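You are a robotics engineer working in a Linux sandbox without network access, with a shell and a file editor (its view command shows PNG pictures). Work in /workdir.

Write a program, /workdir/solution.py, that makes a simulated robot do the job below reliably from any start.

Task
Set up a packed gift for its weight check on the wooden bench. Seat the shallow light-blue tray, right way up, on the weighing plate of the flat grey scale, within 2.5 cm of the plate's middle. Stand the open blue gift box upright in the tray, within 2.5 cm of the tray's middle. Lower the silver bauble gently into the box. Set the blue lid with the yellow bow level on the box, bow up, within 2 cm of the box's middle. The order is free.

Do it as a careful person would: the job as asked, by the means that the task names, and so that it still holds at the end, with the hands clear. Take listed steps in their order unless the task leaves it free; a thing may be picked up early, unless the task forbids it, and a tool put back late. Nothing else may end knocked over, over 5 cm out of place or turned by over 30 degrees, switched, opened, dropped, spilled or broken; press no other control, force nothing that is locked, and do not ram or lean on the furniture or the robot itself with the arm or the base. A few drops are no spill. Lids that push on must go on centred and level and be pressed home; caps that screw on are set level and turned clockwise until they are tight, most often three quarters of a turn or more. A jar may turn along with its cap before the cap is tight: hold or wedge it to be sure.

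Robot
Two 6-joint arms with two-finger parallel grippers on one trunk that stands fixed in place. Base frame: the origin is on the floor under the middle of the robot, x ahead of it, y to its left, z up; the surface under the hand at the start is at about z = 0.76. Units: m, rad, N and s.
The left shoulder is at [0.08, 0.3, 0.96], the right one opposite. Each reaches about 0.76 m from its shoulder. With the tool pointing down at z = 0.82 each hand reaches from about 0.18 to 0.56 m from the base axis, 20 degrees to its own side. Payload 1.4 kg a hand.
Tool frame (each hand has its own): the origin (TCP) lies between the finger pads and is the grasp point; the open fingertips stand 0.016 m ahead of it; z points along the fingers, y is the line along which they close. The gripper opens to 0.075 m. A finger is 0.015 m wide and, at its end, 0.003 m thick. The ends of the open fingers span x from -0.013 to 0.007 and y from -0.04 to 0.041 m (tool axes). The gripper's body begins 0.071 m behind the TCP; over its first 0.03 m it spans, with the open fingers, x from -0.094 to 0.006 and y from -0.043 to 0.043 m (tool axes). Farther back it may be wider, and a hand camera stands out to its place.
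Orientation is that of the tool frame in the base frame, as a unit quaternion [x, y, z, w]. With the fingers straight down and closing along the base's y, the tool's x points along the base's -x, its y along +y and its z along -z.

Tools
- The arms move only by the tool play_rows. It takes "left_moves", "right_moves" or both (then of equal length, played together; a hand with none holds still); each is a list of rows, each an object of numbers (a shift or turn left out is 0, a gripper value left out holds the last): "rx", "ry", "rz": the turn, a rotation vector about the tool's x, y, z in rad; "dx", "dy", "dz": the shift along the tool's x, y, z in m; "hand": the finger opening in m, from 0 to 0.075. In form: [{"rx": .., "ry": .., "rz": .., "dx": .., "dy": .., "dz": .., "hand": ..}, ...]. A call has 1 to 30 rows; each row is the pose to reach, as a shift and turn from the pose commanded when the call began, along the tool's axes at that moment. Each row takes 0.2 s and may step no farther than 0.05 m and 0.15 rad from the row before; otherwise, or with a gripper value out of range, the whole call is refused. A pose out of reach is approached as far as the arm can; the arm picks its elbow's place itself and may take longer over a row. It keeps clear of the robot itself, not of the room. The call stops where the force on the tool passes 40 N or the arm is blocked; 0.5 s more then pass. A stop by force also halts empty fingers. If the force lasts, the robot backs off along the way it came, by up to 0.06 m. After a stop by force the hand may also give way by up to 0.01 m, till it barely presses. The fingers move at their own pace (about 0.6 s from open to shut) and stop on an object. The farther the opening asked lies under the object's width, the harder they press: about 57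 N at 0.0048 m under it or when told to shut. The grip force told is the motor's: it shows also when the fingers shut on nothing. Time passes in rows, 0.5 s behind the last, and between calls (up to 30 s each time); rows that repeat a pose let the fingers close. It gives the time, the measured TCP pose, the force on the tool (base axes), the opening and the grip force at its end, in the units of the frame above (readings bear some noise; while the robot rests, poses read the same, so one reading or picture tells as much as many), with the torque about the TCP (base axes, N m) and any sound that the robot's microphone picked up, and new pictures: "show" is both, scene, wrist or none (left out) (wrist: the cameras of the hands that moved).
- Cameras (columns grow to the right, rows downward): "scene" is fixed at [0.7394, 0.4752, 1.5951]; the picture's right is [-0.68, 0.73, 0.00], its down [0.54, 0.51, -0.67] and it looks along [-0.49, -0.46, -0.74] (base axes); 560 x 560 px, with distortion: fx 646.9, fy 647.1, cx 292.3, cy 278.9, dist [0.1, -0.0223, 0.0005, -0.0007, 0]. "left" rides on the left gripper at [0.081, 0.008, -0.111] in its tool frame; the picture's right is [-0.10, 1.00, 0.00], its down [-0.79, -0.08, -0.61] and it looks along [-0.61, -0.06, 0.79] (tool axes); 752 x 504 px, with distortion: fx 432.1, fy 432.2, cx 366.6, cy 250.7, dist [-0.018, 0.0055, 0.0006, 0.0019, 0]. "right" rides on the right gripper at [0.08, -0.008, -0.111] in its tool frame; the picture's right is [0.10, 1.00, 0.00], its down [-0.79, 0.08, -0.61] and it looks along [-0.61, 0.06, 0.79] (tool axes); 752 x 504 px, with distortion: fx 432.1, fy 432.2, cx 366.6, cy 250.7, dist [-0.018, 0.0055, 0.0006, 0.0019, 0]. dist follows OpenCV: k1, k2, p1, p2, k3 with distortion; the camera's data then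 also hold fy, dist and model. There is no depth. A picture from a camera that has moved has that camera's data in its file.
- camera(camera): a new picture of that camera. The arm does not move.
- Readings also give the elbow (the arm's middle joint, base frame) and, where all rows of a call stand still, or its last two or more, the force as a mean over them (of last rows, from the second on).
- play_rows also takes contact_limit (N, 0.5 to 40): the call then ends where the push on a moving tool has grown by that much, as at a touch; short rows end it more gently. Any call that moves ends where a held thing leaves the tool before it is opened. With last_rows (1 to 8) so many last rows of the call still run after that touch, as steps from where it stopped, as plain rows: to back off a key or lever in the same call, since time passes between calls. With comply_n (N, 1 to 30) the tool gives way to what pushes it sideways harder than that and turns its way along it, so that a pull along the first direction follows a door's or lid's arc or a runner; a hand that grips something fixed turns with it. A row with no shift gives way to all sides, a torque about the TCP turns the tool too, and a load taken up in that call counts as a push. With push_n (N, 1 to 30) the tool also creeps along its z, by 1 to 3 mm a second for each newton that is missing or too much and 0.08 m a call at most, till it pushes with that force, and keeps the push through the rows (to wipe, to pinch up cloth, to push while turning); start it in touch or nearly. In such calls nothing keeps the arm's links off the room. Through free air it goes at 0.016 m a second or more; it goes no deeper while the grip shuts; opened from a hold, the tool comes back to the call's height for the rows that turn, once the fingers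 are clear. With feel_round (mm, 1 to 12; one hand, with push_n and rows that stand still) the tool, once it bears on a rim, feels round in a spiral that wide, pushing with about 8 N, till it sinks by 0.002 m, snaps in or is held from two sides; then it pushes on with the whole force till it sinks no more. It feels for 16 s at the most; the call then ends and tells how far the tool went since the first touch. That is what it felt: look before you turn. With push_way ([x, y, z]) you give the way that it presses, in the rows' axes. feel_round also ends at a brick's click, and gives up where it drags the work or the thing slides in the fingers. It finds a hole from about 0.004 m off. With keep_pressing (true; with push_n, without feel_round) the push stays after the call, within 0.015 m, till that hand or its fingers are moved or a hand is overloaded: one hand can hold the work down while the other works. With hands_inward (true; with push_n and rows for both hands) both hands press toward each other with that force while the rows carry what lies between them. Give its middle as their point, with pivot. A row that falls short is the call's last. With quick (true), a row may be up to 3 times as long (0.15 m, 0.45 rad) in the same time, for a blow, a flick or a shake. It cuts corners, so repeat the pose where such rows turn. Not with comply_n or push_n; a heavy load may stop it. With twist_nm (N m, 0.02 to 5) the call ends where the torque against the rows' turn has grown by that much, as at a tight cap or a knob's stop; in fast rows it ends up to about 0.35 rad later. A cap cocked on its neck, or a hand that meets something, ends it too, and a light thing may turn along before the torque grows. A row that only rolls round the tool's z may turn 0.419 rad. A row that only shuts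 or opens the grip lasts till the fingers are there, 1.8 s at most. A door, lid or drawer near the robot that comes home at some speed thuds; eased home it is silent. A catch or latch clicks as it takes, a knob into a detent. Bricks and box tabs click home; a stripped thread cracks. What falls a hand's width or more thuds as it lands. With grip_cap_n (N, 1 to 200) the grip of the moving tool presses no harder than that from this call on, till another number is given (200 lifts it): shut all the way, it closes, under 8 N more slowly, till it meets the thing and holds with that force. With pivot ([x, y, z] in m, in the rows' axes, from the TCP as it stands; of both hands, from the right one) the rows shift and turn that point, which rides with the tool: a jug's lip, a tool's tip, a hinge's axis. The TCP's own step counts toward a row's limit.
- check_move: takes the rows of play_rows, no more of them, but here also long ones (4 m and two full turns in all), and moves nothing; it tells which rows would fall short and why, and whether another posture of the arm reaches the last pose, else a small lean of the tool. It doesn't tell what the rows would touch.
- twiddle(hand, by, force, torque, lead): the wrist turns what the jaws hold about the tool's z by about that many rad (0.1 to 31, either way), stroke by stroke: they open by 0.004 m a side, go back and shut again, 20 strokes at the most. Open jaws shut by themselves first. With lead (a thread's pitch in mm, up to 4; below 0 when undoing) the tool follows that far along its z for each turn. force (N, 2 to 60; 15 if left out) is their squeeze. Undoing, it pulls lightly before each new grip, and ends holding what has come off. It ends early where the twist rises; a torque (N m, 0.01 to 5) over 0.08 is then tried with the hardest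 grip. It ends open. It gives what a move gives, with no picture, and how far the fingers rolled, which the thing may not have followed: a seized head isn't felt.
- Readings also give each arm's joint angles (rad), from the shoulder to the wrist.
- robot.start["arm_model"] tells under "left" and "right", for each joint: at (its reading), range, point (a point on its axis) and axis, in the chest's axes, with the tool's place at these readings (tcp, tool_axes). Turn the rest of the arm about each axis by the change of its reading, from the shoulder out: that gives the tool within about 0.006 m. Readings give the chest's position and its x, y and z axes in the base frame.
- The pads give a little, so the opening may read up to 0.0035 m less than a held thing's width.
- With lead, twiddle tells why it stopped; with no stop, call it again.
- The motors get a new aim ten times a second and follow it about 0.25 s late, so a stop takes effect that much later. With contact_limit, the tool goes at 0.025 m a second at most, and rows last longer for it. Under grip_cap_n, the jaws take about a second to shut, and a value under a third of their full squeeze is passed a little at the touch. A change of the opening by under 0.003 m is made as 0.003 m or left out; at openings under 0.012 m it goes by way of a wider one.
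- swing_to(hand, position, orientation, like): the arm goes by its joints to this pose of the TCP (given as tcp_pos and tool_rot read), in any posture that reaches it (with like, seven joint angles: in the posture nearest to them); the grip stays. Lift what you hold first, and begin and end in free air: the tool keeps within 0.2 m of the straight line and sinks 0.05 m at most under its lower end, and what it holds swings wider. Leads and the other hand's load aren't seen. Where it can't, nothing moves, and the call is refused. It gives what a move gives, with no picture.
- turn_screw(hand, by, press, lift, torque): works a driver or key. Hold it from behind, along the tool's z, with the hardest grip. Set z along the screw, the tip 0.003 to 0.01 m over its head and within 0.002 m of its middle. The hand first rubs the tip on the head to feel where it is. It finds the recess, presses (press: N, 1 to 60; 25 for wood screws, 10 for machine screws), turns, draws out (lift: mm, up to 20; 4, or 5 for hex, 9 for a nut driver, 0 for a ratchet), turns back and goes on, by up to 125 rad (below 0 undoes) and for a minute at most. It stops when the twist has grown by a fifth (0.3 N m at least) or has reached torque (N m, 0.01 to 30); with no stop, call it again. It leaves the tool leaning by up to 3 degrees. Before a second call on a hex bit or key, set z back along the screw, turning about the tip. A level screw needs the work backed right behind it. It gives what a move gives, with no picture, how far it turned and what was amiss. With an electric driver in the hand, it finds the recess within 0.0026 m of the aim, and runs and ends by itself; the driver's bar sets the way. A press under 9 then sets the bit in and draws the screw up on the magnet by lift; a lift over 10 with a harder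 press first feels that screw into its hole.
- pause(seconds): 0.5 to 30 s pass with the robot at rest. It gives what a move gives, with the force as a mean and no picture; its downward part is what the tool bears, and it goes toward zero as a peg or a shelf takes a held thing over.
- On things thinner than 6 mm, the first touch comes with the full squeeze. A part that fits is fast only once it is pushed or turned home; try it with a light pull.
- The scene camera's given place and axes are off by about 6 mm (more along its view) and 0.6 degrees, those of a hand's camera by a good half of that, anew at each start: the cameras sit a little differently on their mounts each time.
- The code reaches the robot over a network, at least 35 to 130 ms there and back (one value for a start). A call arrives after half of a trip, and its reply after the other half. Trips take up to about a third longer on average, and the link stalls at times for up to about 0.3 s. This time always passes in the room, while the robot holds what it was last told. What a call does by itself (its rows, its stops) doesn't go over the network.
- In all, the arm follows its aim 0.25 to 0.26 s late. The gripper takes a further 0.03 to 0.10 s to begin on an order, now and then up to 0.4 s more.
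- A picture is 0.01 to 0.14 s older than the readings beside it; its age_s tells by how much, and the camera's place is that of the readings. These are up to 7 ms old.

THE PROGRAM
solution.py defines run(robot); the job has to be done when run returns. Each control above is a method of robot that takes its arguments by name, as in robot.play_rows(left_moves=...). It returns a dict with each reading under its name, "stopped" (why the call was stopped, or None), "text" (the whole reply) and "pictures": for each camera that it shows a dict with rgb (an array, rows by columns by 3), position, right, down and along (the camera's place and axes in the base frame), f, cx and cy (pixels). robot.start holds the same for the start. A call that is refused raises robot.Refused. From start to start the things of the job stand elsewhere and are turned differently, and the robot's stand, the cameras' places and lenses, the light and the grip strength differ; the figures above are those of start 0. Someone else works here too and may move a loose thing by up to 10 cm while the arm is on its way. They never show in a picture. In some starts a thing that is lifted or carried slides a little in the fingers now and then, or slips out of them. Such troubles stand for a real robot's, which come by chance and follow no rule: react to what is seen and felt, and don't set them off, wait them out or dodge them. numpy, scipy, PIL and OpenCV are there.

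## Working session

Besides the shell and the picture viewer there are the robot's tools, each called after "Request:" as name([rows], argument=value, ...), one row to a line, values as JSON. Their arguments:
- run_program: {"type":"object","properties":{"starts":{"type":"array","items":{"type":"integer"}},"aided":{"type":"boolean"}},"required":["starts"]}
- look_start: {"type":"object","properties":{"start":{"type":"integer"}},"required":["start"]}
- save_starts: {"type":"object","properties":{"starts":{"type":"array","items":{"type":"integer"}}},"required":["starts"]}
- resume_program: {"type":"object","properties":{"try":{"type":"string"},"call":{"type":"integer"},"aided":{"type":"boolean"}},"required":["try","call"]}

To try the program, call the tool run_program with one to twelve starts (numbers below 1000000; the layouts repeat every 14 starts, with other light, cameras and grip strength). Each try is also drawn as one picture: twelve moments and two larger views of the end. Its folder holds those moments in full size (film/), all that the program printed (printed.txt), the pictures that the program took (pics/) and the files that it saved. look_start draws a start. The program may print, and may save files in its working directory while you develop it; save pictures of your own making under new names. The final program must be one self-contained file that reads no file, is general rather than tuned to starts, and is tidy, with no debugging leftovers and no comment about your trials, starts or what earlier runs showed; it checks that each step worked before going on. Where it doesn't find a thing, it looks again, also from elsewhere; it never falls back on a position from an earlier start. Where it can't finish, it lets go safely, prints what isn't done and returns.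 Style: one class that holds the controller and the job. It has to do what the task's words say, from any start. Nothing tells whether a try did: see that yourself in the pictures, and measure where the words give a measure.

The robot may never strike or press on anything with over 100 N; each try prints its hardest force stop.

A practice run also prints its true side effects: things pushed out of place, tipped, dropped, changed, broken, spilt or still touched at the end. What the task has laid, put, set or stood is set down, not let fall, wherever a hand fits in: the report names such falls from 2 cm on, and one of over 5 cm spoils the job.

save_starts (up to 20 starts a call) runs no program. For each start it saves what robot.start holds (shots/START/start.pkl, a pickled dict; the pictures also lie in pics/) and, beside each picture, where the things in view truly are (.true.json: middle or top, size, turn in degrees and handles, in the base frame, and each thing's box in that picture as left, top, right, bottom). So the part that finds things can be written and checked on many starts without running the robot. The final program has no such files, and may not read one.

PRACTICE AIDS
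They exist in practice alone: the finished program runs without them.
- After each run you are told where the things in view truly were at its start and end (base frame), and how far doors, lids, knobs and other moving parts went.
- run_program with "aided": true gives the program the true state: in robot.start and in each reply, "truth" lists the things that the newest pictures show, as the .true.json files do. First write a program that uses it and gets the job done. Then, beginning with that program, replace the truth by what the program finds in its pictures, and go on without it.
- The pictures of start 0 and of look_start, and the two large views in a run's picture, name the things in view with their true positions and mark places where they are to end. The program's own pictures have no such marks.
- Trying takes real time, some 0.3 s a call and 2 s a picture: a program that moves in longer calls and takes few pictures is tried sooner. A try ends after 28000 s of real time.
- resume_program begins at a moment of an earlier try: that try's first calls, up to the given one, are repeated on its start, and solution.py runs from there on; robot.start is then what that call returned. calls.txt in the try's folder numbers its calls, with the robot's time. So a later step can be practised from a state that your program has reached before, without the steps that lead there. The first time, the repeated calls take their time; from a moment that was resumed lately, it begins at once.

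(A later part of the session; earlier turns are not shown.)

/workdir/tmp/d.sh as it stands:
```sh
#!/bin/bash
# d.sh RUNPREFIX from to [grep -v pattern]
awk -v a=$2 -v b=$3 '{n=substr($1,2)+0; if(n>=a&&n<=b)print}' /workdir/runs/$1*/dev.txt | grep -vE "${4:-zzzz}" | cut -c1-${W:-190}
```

Request:
run_program(starts=[4,3,10], aided=true)

```text
start 4: the program ran to its end; ended at 259 s after 132 calls; force stops 0; side effects: none; picture: runs/014_start4/film.png
truly, at the start (base frame, m): weighing tray middle [0.504, 0.295, 0.766], turned -90.0 degrees; parcel scale pan top [0.658, -0.02, 0.778], turned -90.0 degrees; gift box middle [0.556, -0.221, 0.808], turned 19.0 degrees; weighing tray floor top [0.504, 0.295, 0.762], turned -90.0 degrees; round bauble middle [0.711, 0.164, 0.797], turned 55.0 degrees; gift box top [0.556, -0.221, 0.764], turned 19.0 degrees; box lid middle [0.421, 0.087, 0.786], turned -3.0 degrees; parcel scale tare button middle [0.554, -0.075, 0.779], slid to -0.0 (shut 0.0, open 0.002); tall glitter penguin middle [0.682, 0.351, 0.942], turned -98.0 degrees; stock card middle [0.625, -0.45, 0.76], turned -87.0 degrees; small glitter penguin middle [0.441, 0.63, 0.886], turned -90.0 degrees; ink pad middle [0.75, -0.38, 0.768], turned -90.0 degrees; parcel scale middle [0.64, -0.02, 0.769], turned -90.0 degrees
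truly, at the end (base frame, m): weighing tray middle [0.653, -0.023, 0.784], turned -90.0 degrees; gift box middle [0.652, -0.022, 0.828], turned 0.0 degrees; round bauble middle [0.776, 0.125, 0.785], turned 62.0 degrees; box lid middle [0.421, 0.087, 0.786], turned -3.0 degrees; parcel scale tare button middle [0.554, -0.075, 0.779], slid to -0.0 (shut 0.0, open 0.002); small glitter penguin middle [0.441, 0.63, 0.886], turned -90.0 degrees; tall glitter penguin middle [0.683, 0.353, 0.942], turned -97.0 degrees
truly, parts that move: parcel scale tare button slides from 0 (shut) to 2 (open) mm: -0 at the start, -0 to -0 on the way, -0 at the end; top right bench drawer slides from 0 (shut) to 420 (open) mm: 0 at the start, 0 to 0 on the way, 0 at the end; second left bench drawer slides from 0 (shut) to 420 (open) mm: 0 at the start, 0 to 0 on the way, 0 at the end; middle right bench drawer slides from 0 (shut) to 420 (open) mm: 0 at the start, 0 to 0 on the way, 0 at the end; printer switch turns from 9 (shut) to -9 (open) degrees: 9 at the start, 9 to 9 on the way, 9 at the end; print key slides from 0 (shut) to 2 (open) mm: -0 at the start, -0 to -0 on the way, -0 at the end; turntable switch turns from 9 (shut) to -9 (open) degrees: 9 at the start, 9 to 9 on the way, 9 at the end; turntable plate turns from 0 (shut) to 360 (open) degrees: -0 at the start, -0 to -0 on the way, -0 at the end
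Trouble: the left hand did not get hold of the bauble.
Trouble: no hand can bring the bauble to its place.
Trouble: no hand can bring the bauble to its place.
Trouble: no hand can bring the bauble to its place.
Trouble: no hand can bring the bauble to its place.
Not in place: bauble, lid.

start 3: the program ran to its end; ended at 361 s after 176 calls; force stops 0; side effects: none; picture: runs/014_start3/film.png
truly, at the start (base frame, m): weighing tray middle [0.329, 0.24, 0.766], turned -90.0 degrees; parcel scale pan top [0.608, -0.02, 0.778], turned -90.0 degrees; gift box middle [0.453, -0.264, 0.808], turned 80.0 degrees; weighing tray floor top [0.329, 0.24, 0.762], turned -90.0 degrees; round bauble middle [0.63, 0.174, 0.797], turned 3.0 degrees; gift box top [0.453, -0.264, 0.764], turned 80.0 degrees; box lid middle [0.38, -0.012, 0.786], turned -82.0 degrees; tall glitter penguin middle [0.632, 0.351, 0.942], turned -98.0 degrees; stock card middle [0.575, -0.45, 0.76], turned -87.0 degrees; parcel scale tare button middle [0.504, -0.075, 0.779], slid to -0.0 (shut 0.0, open 0.002); ink pad middle [0.7, -0.38, 0.768], turned -90.0 degrees; small glitter penguin middle [0.391, 0.63, 0.886], turned -90.0 degrees; parcel scale middle [0.59, -0.02, 0.769], turned -90.0 degrees; rubber stamp middle [0.72, -0.495, 0.799], turned 0.0 degrees
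truly, at the end (base frame, m): weighing tray middle [0.607, -0.02, 0.784], turned -91.0 degrees; gift box middle [0.608, -0.02, 0.828], turned 88.0 degrees; box lid middle [0.609, -0.02, 0.877], turned 178.0 degrees; parcel scale tare button middle [0.504, -0.075, 0.779], slid to -0.0 (shut 0.0, open 0.002); tall glitter penguin middle [0.632, 0.351, 0.942], turned -98.0 degrees; small glitter penguin middle [0.391, 0.63, 0.886], turned -90.0 degrees; stock card middle [0.575, -0.45, 0.76], turned -87.0 degrees
truly, parts that move: parcel scale tare button slides from 0 (shut) to 2 (open) mm: -0 at the start, -0 to -0 on the way, -0 at the end; top right bench drawer slides from 0 (shut) to 420 (open) mm: 0 at the start, 0 to 0 on the way, 0 at the end; middle right bench drawer slides from 0 (shut) to 420 (open) mm: 0 at the start, 0 to 0 on the way, 0 at the end; printer switch turns from 9 (shut) to -9 (open) degrees: 9 at the start, 9 to 9 on the way, 9 at the end; print key slides from 0 (shut) to 2 (open) mm: -0 at the start, -0 to -0 on the way, -0 at the end; turntable switch turns from 9 (shut) to -9 (open) degrees: 9 at the start, 9 to 9 on the way, 9 at the end; printer lid turns from 0 (shut) to 100 (open) degrees: -0 at the start, -0 to -0 on the way, -0 at the end; price checker switch turns from 9 (shut) to -9 (open) degrees: 9 at the start, 9 to 9 on the way, 9 at the end
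The gift is packed and stands on the scale.

start 10: the program ran to its end; ended at 468 s after 231 calls; force stops 0; side effects: none; picture: runs/014_start10/film.png
truly, at the start (base frame, m): weighing tray middle [0.436, 0.245, 0.766], turned -90.0 degrees; parcel scale pan top [0.658, -0.02, 0.778], turned -90.0 degrees; gift box middle [0.546, -0.282, 0.808], turned -106.0 degrees; weighing tray floor top [0.436, 0.245, 0.762], turned -90.0 degrees; round bauble middle [0.709, 0.174, 0.797], turned 94.0 degrees; box lid middle [0.406, -0.044, 0.786], turned 67.0 degrees; tall glitter penguin middle [0.682, 0.351, 0.942], turned -98.0 degrees; parcel scale tare button middle [0.554, -0.075, 0.779], slid to -0.0 (shut 0.0, open 0.002); stock card middle [0.625, -0.45, 0.76], turned -87.0 degrees; ink pad middle [0.75, -0.38, 0.768], turned -90.0 degrees; parcel scale middle [0.64, -0.02, 0.769], turned -90.0 degrees
truly, at the end (base frame, m): weighing tray middle [0.655, -0.019, 0.784], turned -91.0 degrees; gift box middle [0.653, -0.017, 0.828], turned -91.0 degrees; box lid middle [0.653, -0.017, 0.877], turned -1.0 degrees; parcel scale tare button middle [0.554, -0.075, 0.779], slid to -0.0 (shut 0.0, open 0.002); tall glitter penguin middle [0.685, 0.36, 0.942], turned -96.0 degrees
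truly, parts that move: parcel scale tare button slides from 0 (shut) to 2 (open) mm: -0 at the start, -0 to -0 on the way, -0 at the end; top right bench drawer slides from 0 (shut) to 420 (open) mm: 0 at the start, 0 to 0 on the way, 0 at the end; middle right bench drawer slides from 0 (shut) to 420 (open) mm: 0 at the start, 0 to 0 on the way, 0 at the end; printer switch turns from 9 (shut) to -9 (open) degrees: 9 at the start, 9 to 9 on the way, 9 at the end; print key slides from 0 (shut) to 2 (open) mm: -0 at the start, -0 to -0 on the way, -0 at the end; printer lid turns from 0 (shut) to 100 (open) degrees: -0 at the start, -0 to -0 on the way, -0 at the end; turntable switch turns from 9 (shut) to -9 (open) degrees: 9 at the start, 9 to 9 on the way, 9 at the end; price checker switch turns from 9 (shut) to -9 (open) degrees: 9 at the start, 9 to 9 on the way, 9 at the end
Trouble: the tray is not where it was.
Trouble: the left hand does not come to the bauble.
The gift is packed and stands on the scale.
```

```bash
cd /workdir && W=200 tmp/d.sh 014_start4 85 132
```

```text
#85 look left pic 46  (lid:10/0/0.91/0.70) tray:43/0/1.00/0.89/s6 box:106/0/0.98/0.98/s4 scale:102/0/0.86/0.81/s2 bauble:55/0/0.93/0.65/s2
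#85    truth box [0.653, -0.016, 0.832] [0.783, 0.882] 0.0 1 est [658.8 -21.8 784.1] yaw -0.8 lean 1.0
#85    in hand [ 3.7  0.6 -0.1  0.7  0.1 -0.3]
#85    rel box [ 6.5 -0.4  3.4] yaw -0.5 lean 0.9 doubt 0.8
#85 FIT_IN box True
#86 glide right 10 to [648. -91. 864.] top 871 err [ 0.1  0.7  4.1  0.1 -0.1 -0.3] F [7.4, 4.0, -0.4] gap 0.0025
#87 glide right 6 to [648. -91. 862.] top 868 err [ 0.7  0.3  3.3  0.2 -0.2 -0.2] F [0.9, -0.6, 1.4] gap 0.0025
#88 fingers right 0.022 {} -> 0.0215 0.1 
#89 glide right 42 to [650. -90. 907.] top 907 err [ 3.3  1.8 12.2  0.9 -1.6  0.1] F [-3.6, -1.2, -2.5] gap 0.0215
#90 look scene pic 47  lid:45/0/1.00/0.97/s0 tray:29/0/0.78/0.91/s1 box:44/0/0.88/0.98/s1 scale:39/0/1.00/0.71/s1 bauble:22/0/0.76/0.97/s2
#91 look left pic 48  (lid:11/0/1.00/0.70) tray:25/0/1.00/0.93/s1 box:111/0/0.98/0.98/s6 scale:104/0/0.86/0.82/s5 bauble:55/0/0.93/0.67/s2
#91 SURVEY
#93 glide left 334 to [270. 270. 980.] top 980 err [-1.1  0.4 -1.  -0.7  0.3 -0.4] F [-2.9, -1.9, -2.0] gap 0.075
#95 glide right 434 to [ 270. -270.  980.] top 980 err [ 2.   0.8 -0.7 -0.   0.2 -0.1] F [-0.6, 0.7, -0.8] gap 0.0748
#96 look scene pic 49  lid:56/0/1.00/0.98/s0 tray:29/0/0.78/0.91/s1 box:58/0/0.84/0.99/s1 scale:42/0/1.00/0.70/s1 bauble:21/0/0.70/0.97/s3
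#97 look left pic 50  lid:93/0/0.96/0.93/s1 (tray:18/0/1.00/0.91) box:37/0/1.00/0.98/s0 scale:21/0/1.00/0.85/s4 bauble:37/1/0.90/0.76/s2
#98 look right pic 51  lid:85/0/1.00/0.86/s2 (tray:14/0/1.00/0.91) box:54/0/1.00/0.98/s1 scale:23/0/1.00/0.77/s1
#98    truth tray [0.653, -0.023, 0.784] [0.778, 0.79] -90.0 0 est [658.2 -28.4 778.4] yaw 89.7 lean 0.2
#98    truth box [0.652, -0.022, 0.828] [0.78, 0.877] 0.0 0 est [657.5 -27.5 780.1] yaw -0.5 lean 0.2
#98    truth bauble [0.711, 0.164, 0.797] [0.76, 0.835] 55.0 0 est [718.1 158.7 789.9] yaw -1.5 lean 0.0
#98    truth lid [0.421, 0.087, 0.786] [0.76, 0.812] -3.0 0 est [427.1  83.5 759.9] yaw -3.2 lean 0.0
#98 placed {'tray', 'box'} tray [ 3.  -4.7  0.2] 0.3 box [ 0.9  0.8 -0.4] 0.1
#98 PLAN bauble left tilt 57 hd -22>-22 at [-12.   5.] c4.08
#100 glide left 433 to [675. 176. 883.] top 980 err [-1.2 -0.4 -0.6  0.3  0.5  0.3] F [-6.9, 0.1, 0.5] gap 0.0359
#101 look scene pic 52  lid:56/0/1.00/0.98/s0 tray:28/0/0.76/0.91/s1 box:55/0/0.80/0.99/s2 scale:42/0/0.98/0.73/s1 bauble:21/1/0.70/0.97/s3
#102 look left pic 53  tray:29/0/1.00/0.85/s3 box:139/1/0.99/0.93/s3 scale:25/0/1.00/0.70/s1 bauble:52/0/0.91/0.95/s2
#102    truth bauble [0.711, 0.164, 0.797] [0.76, 0.835] 55.0 0 est [718.1 158.6 789.8] yaw -1.5 lean 0.0
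#103 glide left 41 to [706. 163. 861.] top 882 err [-0.1 -0.2  1.  -0.2 -0.1 -0.1] F [-6.5, 1.6, 0.8] gap 0.0359
#103 settle 1 calls miss 0.7
#104 look scene pic 54  lid:56/0/1.00/0.98/s0 tray:28/0/0.76/0.91/s1 box:54/0/0.78/0.99/s1 scale:43/0/1.00/0.74/s1 bauble:20/1/0.67/0.97/s3
#105 look left pic 55  tray:34/0/1.00/0.80/s1 box:36/2/0.57/0.93/s1 scale:31/0/1.00/0.70/s2 bauble:53/0/0.87/0.95/s8
#105    truth bauble [0.711, 0.164, 0.797] [0.76, 0.835] 55.0 0 est [718.1 158.7 789.8] yaw -1.5 lean 0.0
#106 glide left 29 to [706. 164. 833.] top 862 err [ 1.6 -0.7  2.3  0.  -0.1 -0.1] F [0.1, -0.3, 1.6] gap 0.0359
#110 settle 5 calls miss 1.5
#111 look scene pic 56  lid:56/0/1.00/0.98/s0 tray:29/0/0.78/0.91/s1 box:54/0/0.78/0.99/s1 scale:42/0/0.98/0.75/s1 (bauble:15/1/0.58/0.96)
#112 look left pic 57  tray:34/1/0.92/0.78/s3 box:62/0/0.71/0.93/s2 scale:27/0/1.00/0.63/s2 bauble:91/1/0.86/0.66/s2
#112    truth bauble [0.711, 0.164, 0.797] [0.76, 0.835] 55.0 0 est [718.1 158.8 789.8] yaw -1.5 lean 0.0
#113 fingers left 0.0 {'grip_cap_n': 15} -> 0.0 0.0 
#113 SAY Trouble: the left hand did not get hold of the bauble.
#113 SURVEY
#114 fingers left 0.026 {} -> 0.026 0.0 
#115 glide left 32 to [704. 163. 862.] top 862 err [ 0.3  0.3  0.1 -0.1 -0.4 -0. ] F [0.3, -0.6, -2.5] gap 0.026
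#117 glide left 468 to [270. 270. 980.] top 980 err [-0.8 -0.3 -0.1 -0.2  0.1 -0. ] F [-2.7, -0.5, -1.0] gap 0.0746
#118 look scene pic 58  lid:56/0/1.00/0.98/s0 tray:29/0/0.78/0.91/s1 box:63/0/0.91/0.99/s1 scale:42/0/0.98/0.68/s1 bauble:25/1/0.69/0.97/s61
#119 look left pic 59  lid:95/0/0.97/0.92/s1 box:36/0/1.00/0.97/s1 (scale:19/0/1.00/0.80) bauble:30/1/0.81/0.67/s6
#120 look right pic 60  lid:86/0/1.00/0.86/s4 tray:20/0/1.00/0.91/s1 box:56/0/1.00/0.98/s2 scale:22/0/1.00/0.79/s2
#120    truth tray [0.653, -0.023, 0.784] [0.778, 0.79] -90.0 0 est [652.3 -21.6 778.5] yaw 90.2 lean 0.1
#120    truth box [0.652, -0.022, 0.828] [0.78, 0.877] 0.0 0 est [651.5 -20.5 780. ] yaw -0.0 lean 0.1
#120    truth bauble [0.776, 0.125, 0.785] [0.736, 0.834] 62.0 132 est [770.9 130.3 789.8] yaw -1.5 lean 0.0
#120    truth lid [0.421, 0.087, 0.786] [0.76, 0.812] -3.0 0 est [420.3  88.2 759.9] yaw -2.6 lean 0.0
#120 placed {'tray', 'box'} tray [ 3.  -4.9  0.3] 0.2 box [ 1.1  0.8 -0.5] 0.1
#120 SAY Trouble: no hand can bring the bauble to its place.
#120 SURVEY
#121 look scene pic 61  lid:56/0/1.00/0.98/s0 tray:29/0/0.78/0.91/s1 box:62/0/0.90/0.99/s1 scale:42/0/0.98/0.70/s1 bauble:25/1/0.69/0.97/s1
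#122 look left pic 62  lid:96/0/0.98/0.92/s0 box:36/0/1.00/0.97/s0 (scale:18/0/0.95/0.80) bauble:30/1/0.81/0.68/s1
#123 look right pic 63  lid:86/0/1.00/0.86/s2 tray:22/0/1.00/0.91/s1 box:56/0/1.00/0.98/s1 scale:22/0/1.00/0.78/s1
#123    truth tray [0.653, -0.023, 0.784] [0.778, 0.79] -90.0 0 est [652.2 -21.6 778.5] yaw 90.2 lean 0.0
#123    truth box [0.652, -0.022, 0.828] [0.78, 0.877] 0.0 0 est [651.5 -20.5 780. ] yaw -0.0 lean 0.1
#123    truth bauble [0.776, 0.125, 0.785] [0.736, 0.834] 62.0 132 est [770.8 130.3 789.8] yaw -1.5 lean 0.0
#123    truth lid [0.421, 0.087, 0.786] [0.76, 0.812] -3.0 0 est [420.3  88.2 759.9] yaw -2.6 lean 0.0
#123 placed {'tray', 'box'} tray [ 3.  -4.9  0.2] 0.1 box [ 1.1  0.7 -0.5] 0.1
#123 SAY Trouble: no hand can bring the bauble to its place.
#123 SURVEY
#124 look scene pic 64  lid:56/0/1.00/0.98/s0 tray:29/0/0.78/0.91/s1 box:62/0/0.90/0.99/s1 scale:43/0/1.00/0.70/s1 bauble:24/1/0.67/0.97/s1
#125 look left pic 65  lid:97/0/0.98/0.92/s0 box:36/0/1.00/0.98/s0 (scale:19/0/1.00/0.77) bauble:31/0/0.84/0.66/s1
#126 look right pic 66  lid:86/0/1.00/0.85/s1 tray:24/0/1.00/0.91/s0 box:56/0/1.00/0.98/s0 scale:22/0/1.00/0.77/s1
#126    truth tray [0.653, -0.023, 0.784] [0.778, 0.79] -90.0 0 est [652.2 -21.6 778.5] yaw 90.2 lean 0.0
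#126    truth box [0.652, -0.022, 0.828] [0.78, 0.877] 0.0 0 est [651.5 -20.5 780. ] yaw -0.0 lean 0.1
#126    truth bauble [0.776, 0.125, 0.785] [0.736, 0.834] 62.0 132 est [770.7 130.3 789.8] yaw -1.5 lean 0.0
#126    truth lid [0.421, 0.087, 0.786] [0.76, 0.812] -3.0 0 est [420.3  88.1 759.9] yaw -2.6 lean 0.0
#126 placed {'tray', 'box'} tray [ 3.  -4.9  0.2] 0.1 box [ 1.1  0.7 -0.5] 0.1
#126 SAY Trouble: no hand can bring the bauble to its place.
#126 SURVEY
#127 look scene pic 67  lid:56/0/1.00/0.98/s0 tray:28/0/0.76/0.91/s1 box:63/0/0.91/0.99/s1 scale:43/0/1.00/0.69/s1 bauble:24/1/0.67/0.97/s1
#128 look left pic 68  lid:95/0/0.97/0.92/s0 box:36/0/1.00/0.98/s0 (scale:19/0/1.00/0.80) bauble:30/1/0.81/0.70/s1
#129 look right pic 69  lid:86/0/1.00/0.85/s1 tray:22/0/1.00/0.91/s1 box:56/0/1.00/0.98/s0 scale:22/0/1.00/0.79/s1
#129    truth tray [0.653, -0.023, 0.784] [0.778, 0.79] -90.0 0 est [652.2 -21.7 778.4] yaw 90.1 lean 0.0
#129    truth box [0.652, -0.022, 0.828] [0.78, 0.877] 0.0 0 est [651.5 -20.5 780. ] yaw -0.0 lean 0.1
#129    truth bauble [0.776, 0.125, 0.785] [0.736, 0.834] 62.0 132 est [770.7 130.3 789.8] yaw -1.5 lean 0.0
#129    truth lid [0.421, 0.087, 0.786] [0.76, 0.812] -3.0 0 est [420.3  88.1 759.9] yaw -2.6 lean 0.0
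#129 placed {'tray', 'box'} tray [ 3.  -4.9  0.2] 0.1 box [ 1.1  0.7 -0.5] 0.1
#129 SAY Trouble: no hand can bring the bauble to its place.
#129 SURVEY
#130 look scene pic 70  lid:56/0/1.00/0.98/s0 tray:29/0/0.78/0.91/s1 box:63/0/0.91/0.99/s1 scale:42/0/0.98/0.69/s1 bauble:24/1/0.67/0.97/s1
#131 look left pic 71  lid:97/0/0.99/0.93/s0 box:36/0/1.00/0.98/s0 (scale:19/0/1.00/0.83) bauble:30/1/0.81/0.70/s1
#132 look right pic 72  lid:86/0/1.00/0.85/s1 tray:23/0/1.00/0.91/s0 box:56/0/1.00/0.98/s0 scale:22/0/1.00/0.78/s1
#132    truth tray [0.653, -0.023, 0.784] [0.778, 0.79] -90.0 0 est [652.2 -21.7 778.4] yaw 90.1 lean 0.0
#132    truth box [0.652, -0.022, 0.828] [0.78, 0.877] 0.0 0 est [651.5 -20.5 779.9] yaw -0.0 lean 0.1
#132    truth bauble [0.776, 0.125, 0.785] [0.736, 0.834] 62.0 132 est [770.7 130.4 789.8] yaw -1.5 lean 0.0
#132    truth lid [0.421, 0.087, 0.786] [0.76, 0.812] -3.0 0 est [420.3  88.1 759.9] yaw -2.6 lean 0.0
#132 placed {'tray', 'box'} tray [ 3.  -4.9  0.2] 0.1 box [ 1.2  0.7 -0.5] 0.1
#132 SAY Not in place: bauble, lid.
```

View /workdir/runs/014_start4/film.png

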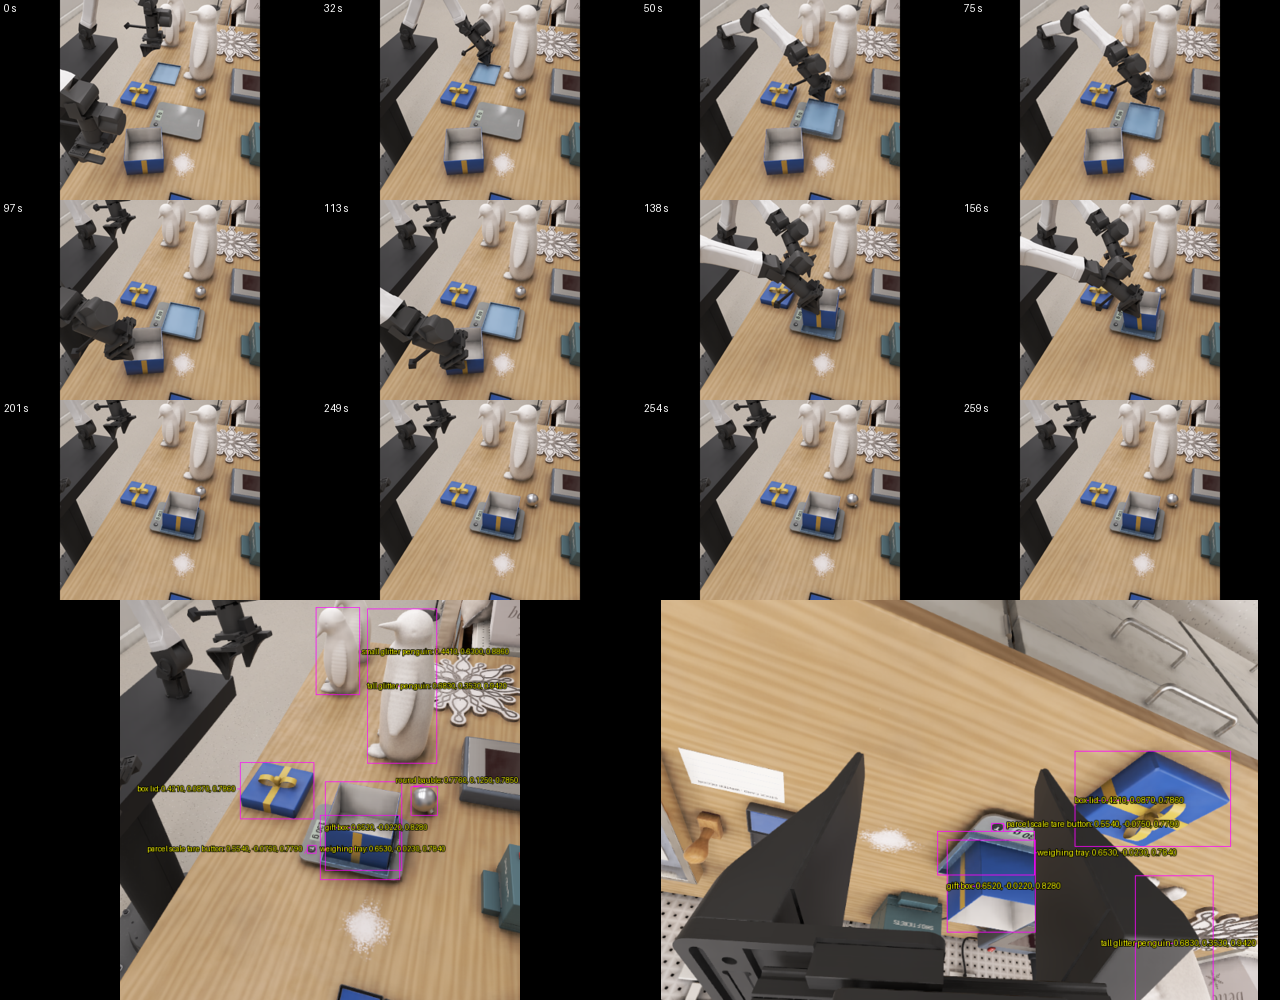

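```bash
cd /workdir && cat tmp/snap.py; ls runs/014_start4 | head -80 | tr '\n' ' '; ls runs/014_start4/pics | tr '\n' ' '; ls runs/014_start4/film; python3 tmp/snap.py 014_start4 102 105 111 112 bauble
```

```text
exec(open('/workdir/tmp/off.py').read())
def load(run,n):
    d=glob.glob(f'/workdir/runs/{run}*')[0]
    camera,pic,state=pickle.load(open(f'{d}/snap{n:03d}.pkl','rb'));pic['rgb']=cv2.imdecode(pic['rgb'],1)
    j=GiftJob(SimpleNamespace(start=START));j.frames,j.arms,j.spread,j.readings=pickle.loads(state)
    for h,a in j.arms.items():
        if not hasattr(a,'read'):j.note_readings(h);a.mount=inverse(a.read)@camera_pose(pic)
    return j,camera,pic
START=pickle.load(open('/workdir/shots/0/start.pkl','rb'))
def draw(j,camera,only=None,dots=True):
    v=j.views[camera];sc=2 if camera=='scene' else 1.5;im=cv2.resize(v.rgb[:,:,::-1],None,fx=sc,fy=sc,interpolation=cv2.INTER_CUBIC);txt=''
    cov=cv2.resize(v.covered,im.shape[1::-1])>0.5
    im[cov]=im[cov]*[1,0.8,1]+[0,0,20]*(im[cov]<230)
    for n in j.things():
        f=v.seen.get(n) or j.best_fit(v,n)
        if f is None or (only and n not in only):continue
        txt+=(' %s:%d/%d/%.2f/%.2f/%.2f' if n in v.seen else ' (%s:%d/%d/%.2f/%.2f/%.2f)')%(n,f.count,f.against,f.share,f.match,f.hue)
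        px=project(v,apply(f.pose,f.edges.places))[0]
        if dots:
          for t,h,g in zip(px,f.edges.hit,f.good):
            cv2.circle(im,tuple(((t+0.5)*sc*16-8).astype(int)),24,(0,255,0) if g else (0,0,255) if h else (255,0,255),-1,cv2.LINE_AA,4)
    if camera=='scene':
        c=project(v,apply(inverse(j.where('scene')),j.where(only[0] if only else 'scale')[:3,3]+UP*0.04))[0]*sc
        x,y=int(np.clip(c[0]-282,0,im.shape[1]-564)),int(np.clip(c[1]-189,0,im.shape[0]-378));im=cv2.resize(im[y:y+378,x:x+564],None,fx=2,fy=2)
    else:im=np.ascontiguousarray(im[::-1,::-1])
    return im,txt
if __name__=='__main__':
    ims=[];only=[a for a in sys.argv[2:] if a in SHAPES]
    for n in [int(a) for a in sys.argv[2:] if a.isdigit()]:
        j,camera,pic=load(sys.argv[1],n);j.take(camera,pic);im,txt=draw(j,camera,only,'-n' not in sys.argv);print(n,camera,txt)
        cv2.putText(im,str(n),(5,30),0,1,(0,0,255),2);ims.append(im)
    cols=1 if len(ims)==1 else 2 if len(ims)<=4 else 3
    mosaic(ims,'/workdir/tmp/a.png',cols,{1:1100,2:750,3:600}[cols])
calls.txt dev.txt film film.png log.pkl pics printed.txt snap000left.pkl snap000right.pkl snap000scene.pkl snap003.pkl snap004.pkl snap005.pkl snap007.pkl snap008.pkl snap010.pkl snap011.pkl snap013.pkl snap014.pkl snap017.pkl snap018.pkl snap021.pkl snap022.pkl snap024.pkl snap025.pkl snap029.pkl snap030.pkl snap036.pkl snap037.pkl snap040.pkl snap041.pkl snap042.pkl snap044.pkl snap045.pkl snap048.pkl snap049.pkl snap051.pkl snap052.pkl snap055.pkl snap056.pkl snap059.pkl snap060.pkl snap062.pkl snap063.pkl snap066.pkl snap067.pkl snap069.pkl snap070.pkl snap072.pkl snap073.pkl snap079.pkl snap080.pkl snap084.pkl snap085.pkl snap090.pkl snap091.pkl snap096.pkl snap097.pkl snap098.pkl snap101.pkl snap102.pkl snap104.pkl snap105.pkl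 snap111.pkl snap112.pkl snap118.pkl snap119.pkl snap120.pkl snap121.pkl snap122.pkl snap123.pkl snap124.pkl snap125.pkl snap126.pkl snap127.pkl snap128.pkl snap129.pkl snap130.pkl snap131.pkl snap132.pkl 000_left.json 000_left.png 000_right.json 000_right.png 000_scene.json 000_scene.png 004_scene.json 004_scene.png 005_left.json 005_left.png 006_right.json 006_right.png 009_scene.json 009_scene.png 010_left.json 010_left.png 012_scene.json 012_scene.png 013_left.json 013_left.png 015_scene.json 015_scene.png 016_left.json 016_left.png 020_scene.json 020_scene.png 021_left.json 021_left.png 026_scene.json 026_scene.png 027_left.json 027_left.png 029_scene.json 029_scene.png 030_left.json 030_left.png 035_scene.json 035_scene.png 036_left.json 036_left.png 044_scene.json 044_scene.png 045_left.json 045_left.png 050_scene.json 050_scene.png 051_left.json 051_left.png 052_right.json 052_right.png 055_scene.json 055_scene.png 056_right.json 056_right.png 060_scene.json 060_scene.png 061_right.json 061_right.png 063_scene.json 063_scene.png 064_right.json 064_right.png 067_scene.json 067_scene.png 068_right.json 068_right.png 072_scene.json 072_scene.png 073_right.json 073_right.png 076_scene.json 076_scene.png 077_right.json 077_right.png 081_scene.json 081_scene.png 082_left.json 082_left.png 084_scene.json 084_scene.png 085_left.json 085_left.png 087_scene.json 087_scene.png 088_left.json 088_left.png 095_scene.json 095_scene.png 096_left.json 096_left.png 101_scene.json 101_scene.png 102_left.json 102_left.png 108_scene.json 108_scene.png 109_left.json 109_left.png 115_scene.json 115_scene.png 116_left.json 116_left.png 117_right.json 117_right.png 121_scene.json 121_scene.png 122_left.json 122_left.png 124_scene.json 124_scene.png 125_left.json 125_left.png 131_scene.json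 131_scene.png 132_left.json 132_left.png 139_scene.json 139_scene.png 140_left.json 140_left.png 141_right.json 141_right.png 142_scene.json 142_scene.png 143_left.json 143_left.png 144_right.json 144_right.png 145_scene.json 145_scene.png 146_left.json 146_left.png 147_right.json 147_right.png 148_scene.json 148_scene.png 149_left.json 149_left.png 150_right.json 150_right.png 151_scene.json 151_scene.png 152_left.json 152_left.png 153_right.json 153_right.png 00_0s.png
01_32s.png
02_50s.png
03_75s.png
04_97s.png
05_113s.png
06_138s.png
07_156s.png
08_201s.png
09_249s.png
10_254s.png
11_259s.png
102 left  bauble:52/0/0.91/0.46/0.95
105 left  bauble:53/0/0.87/0.46/0.95
111 scene  (bauble:15/1/0.58/0.75/0.96)
112 left  bauble:91/1/0.86/0.53/0.66
```

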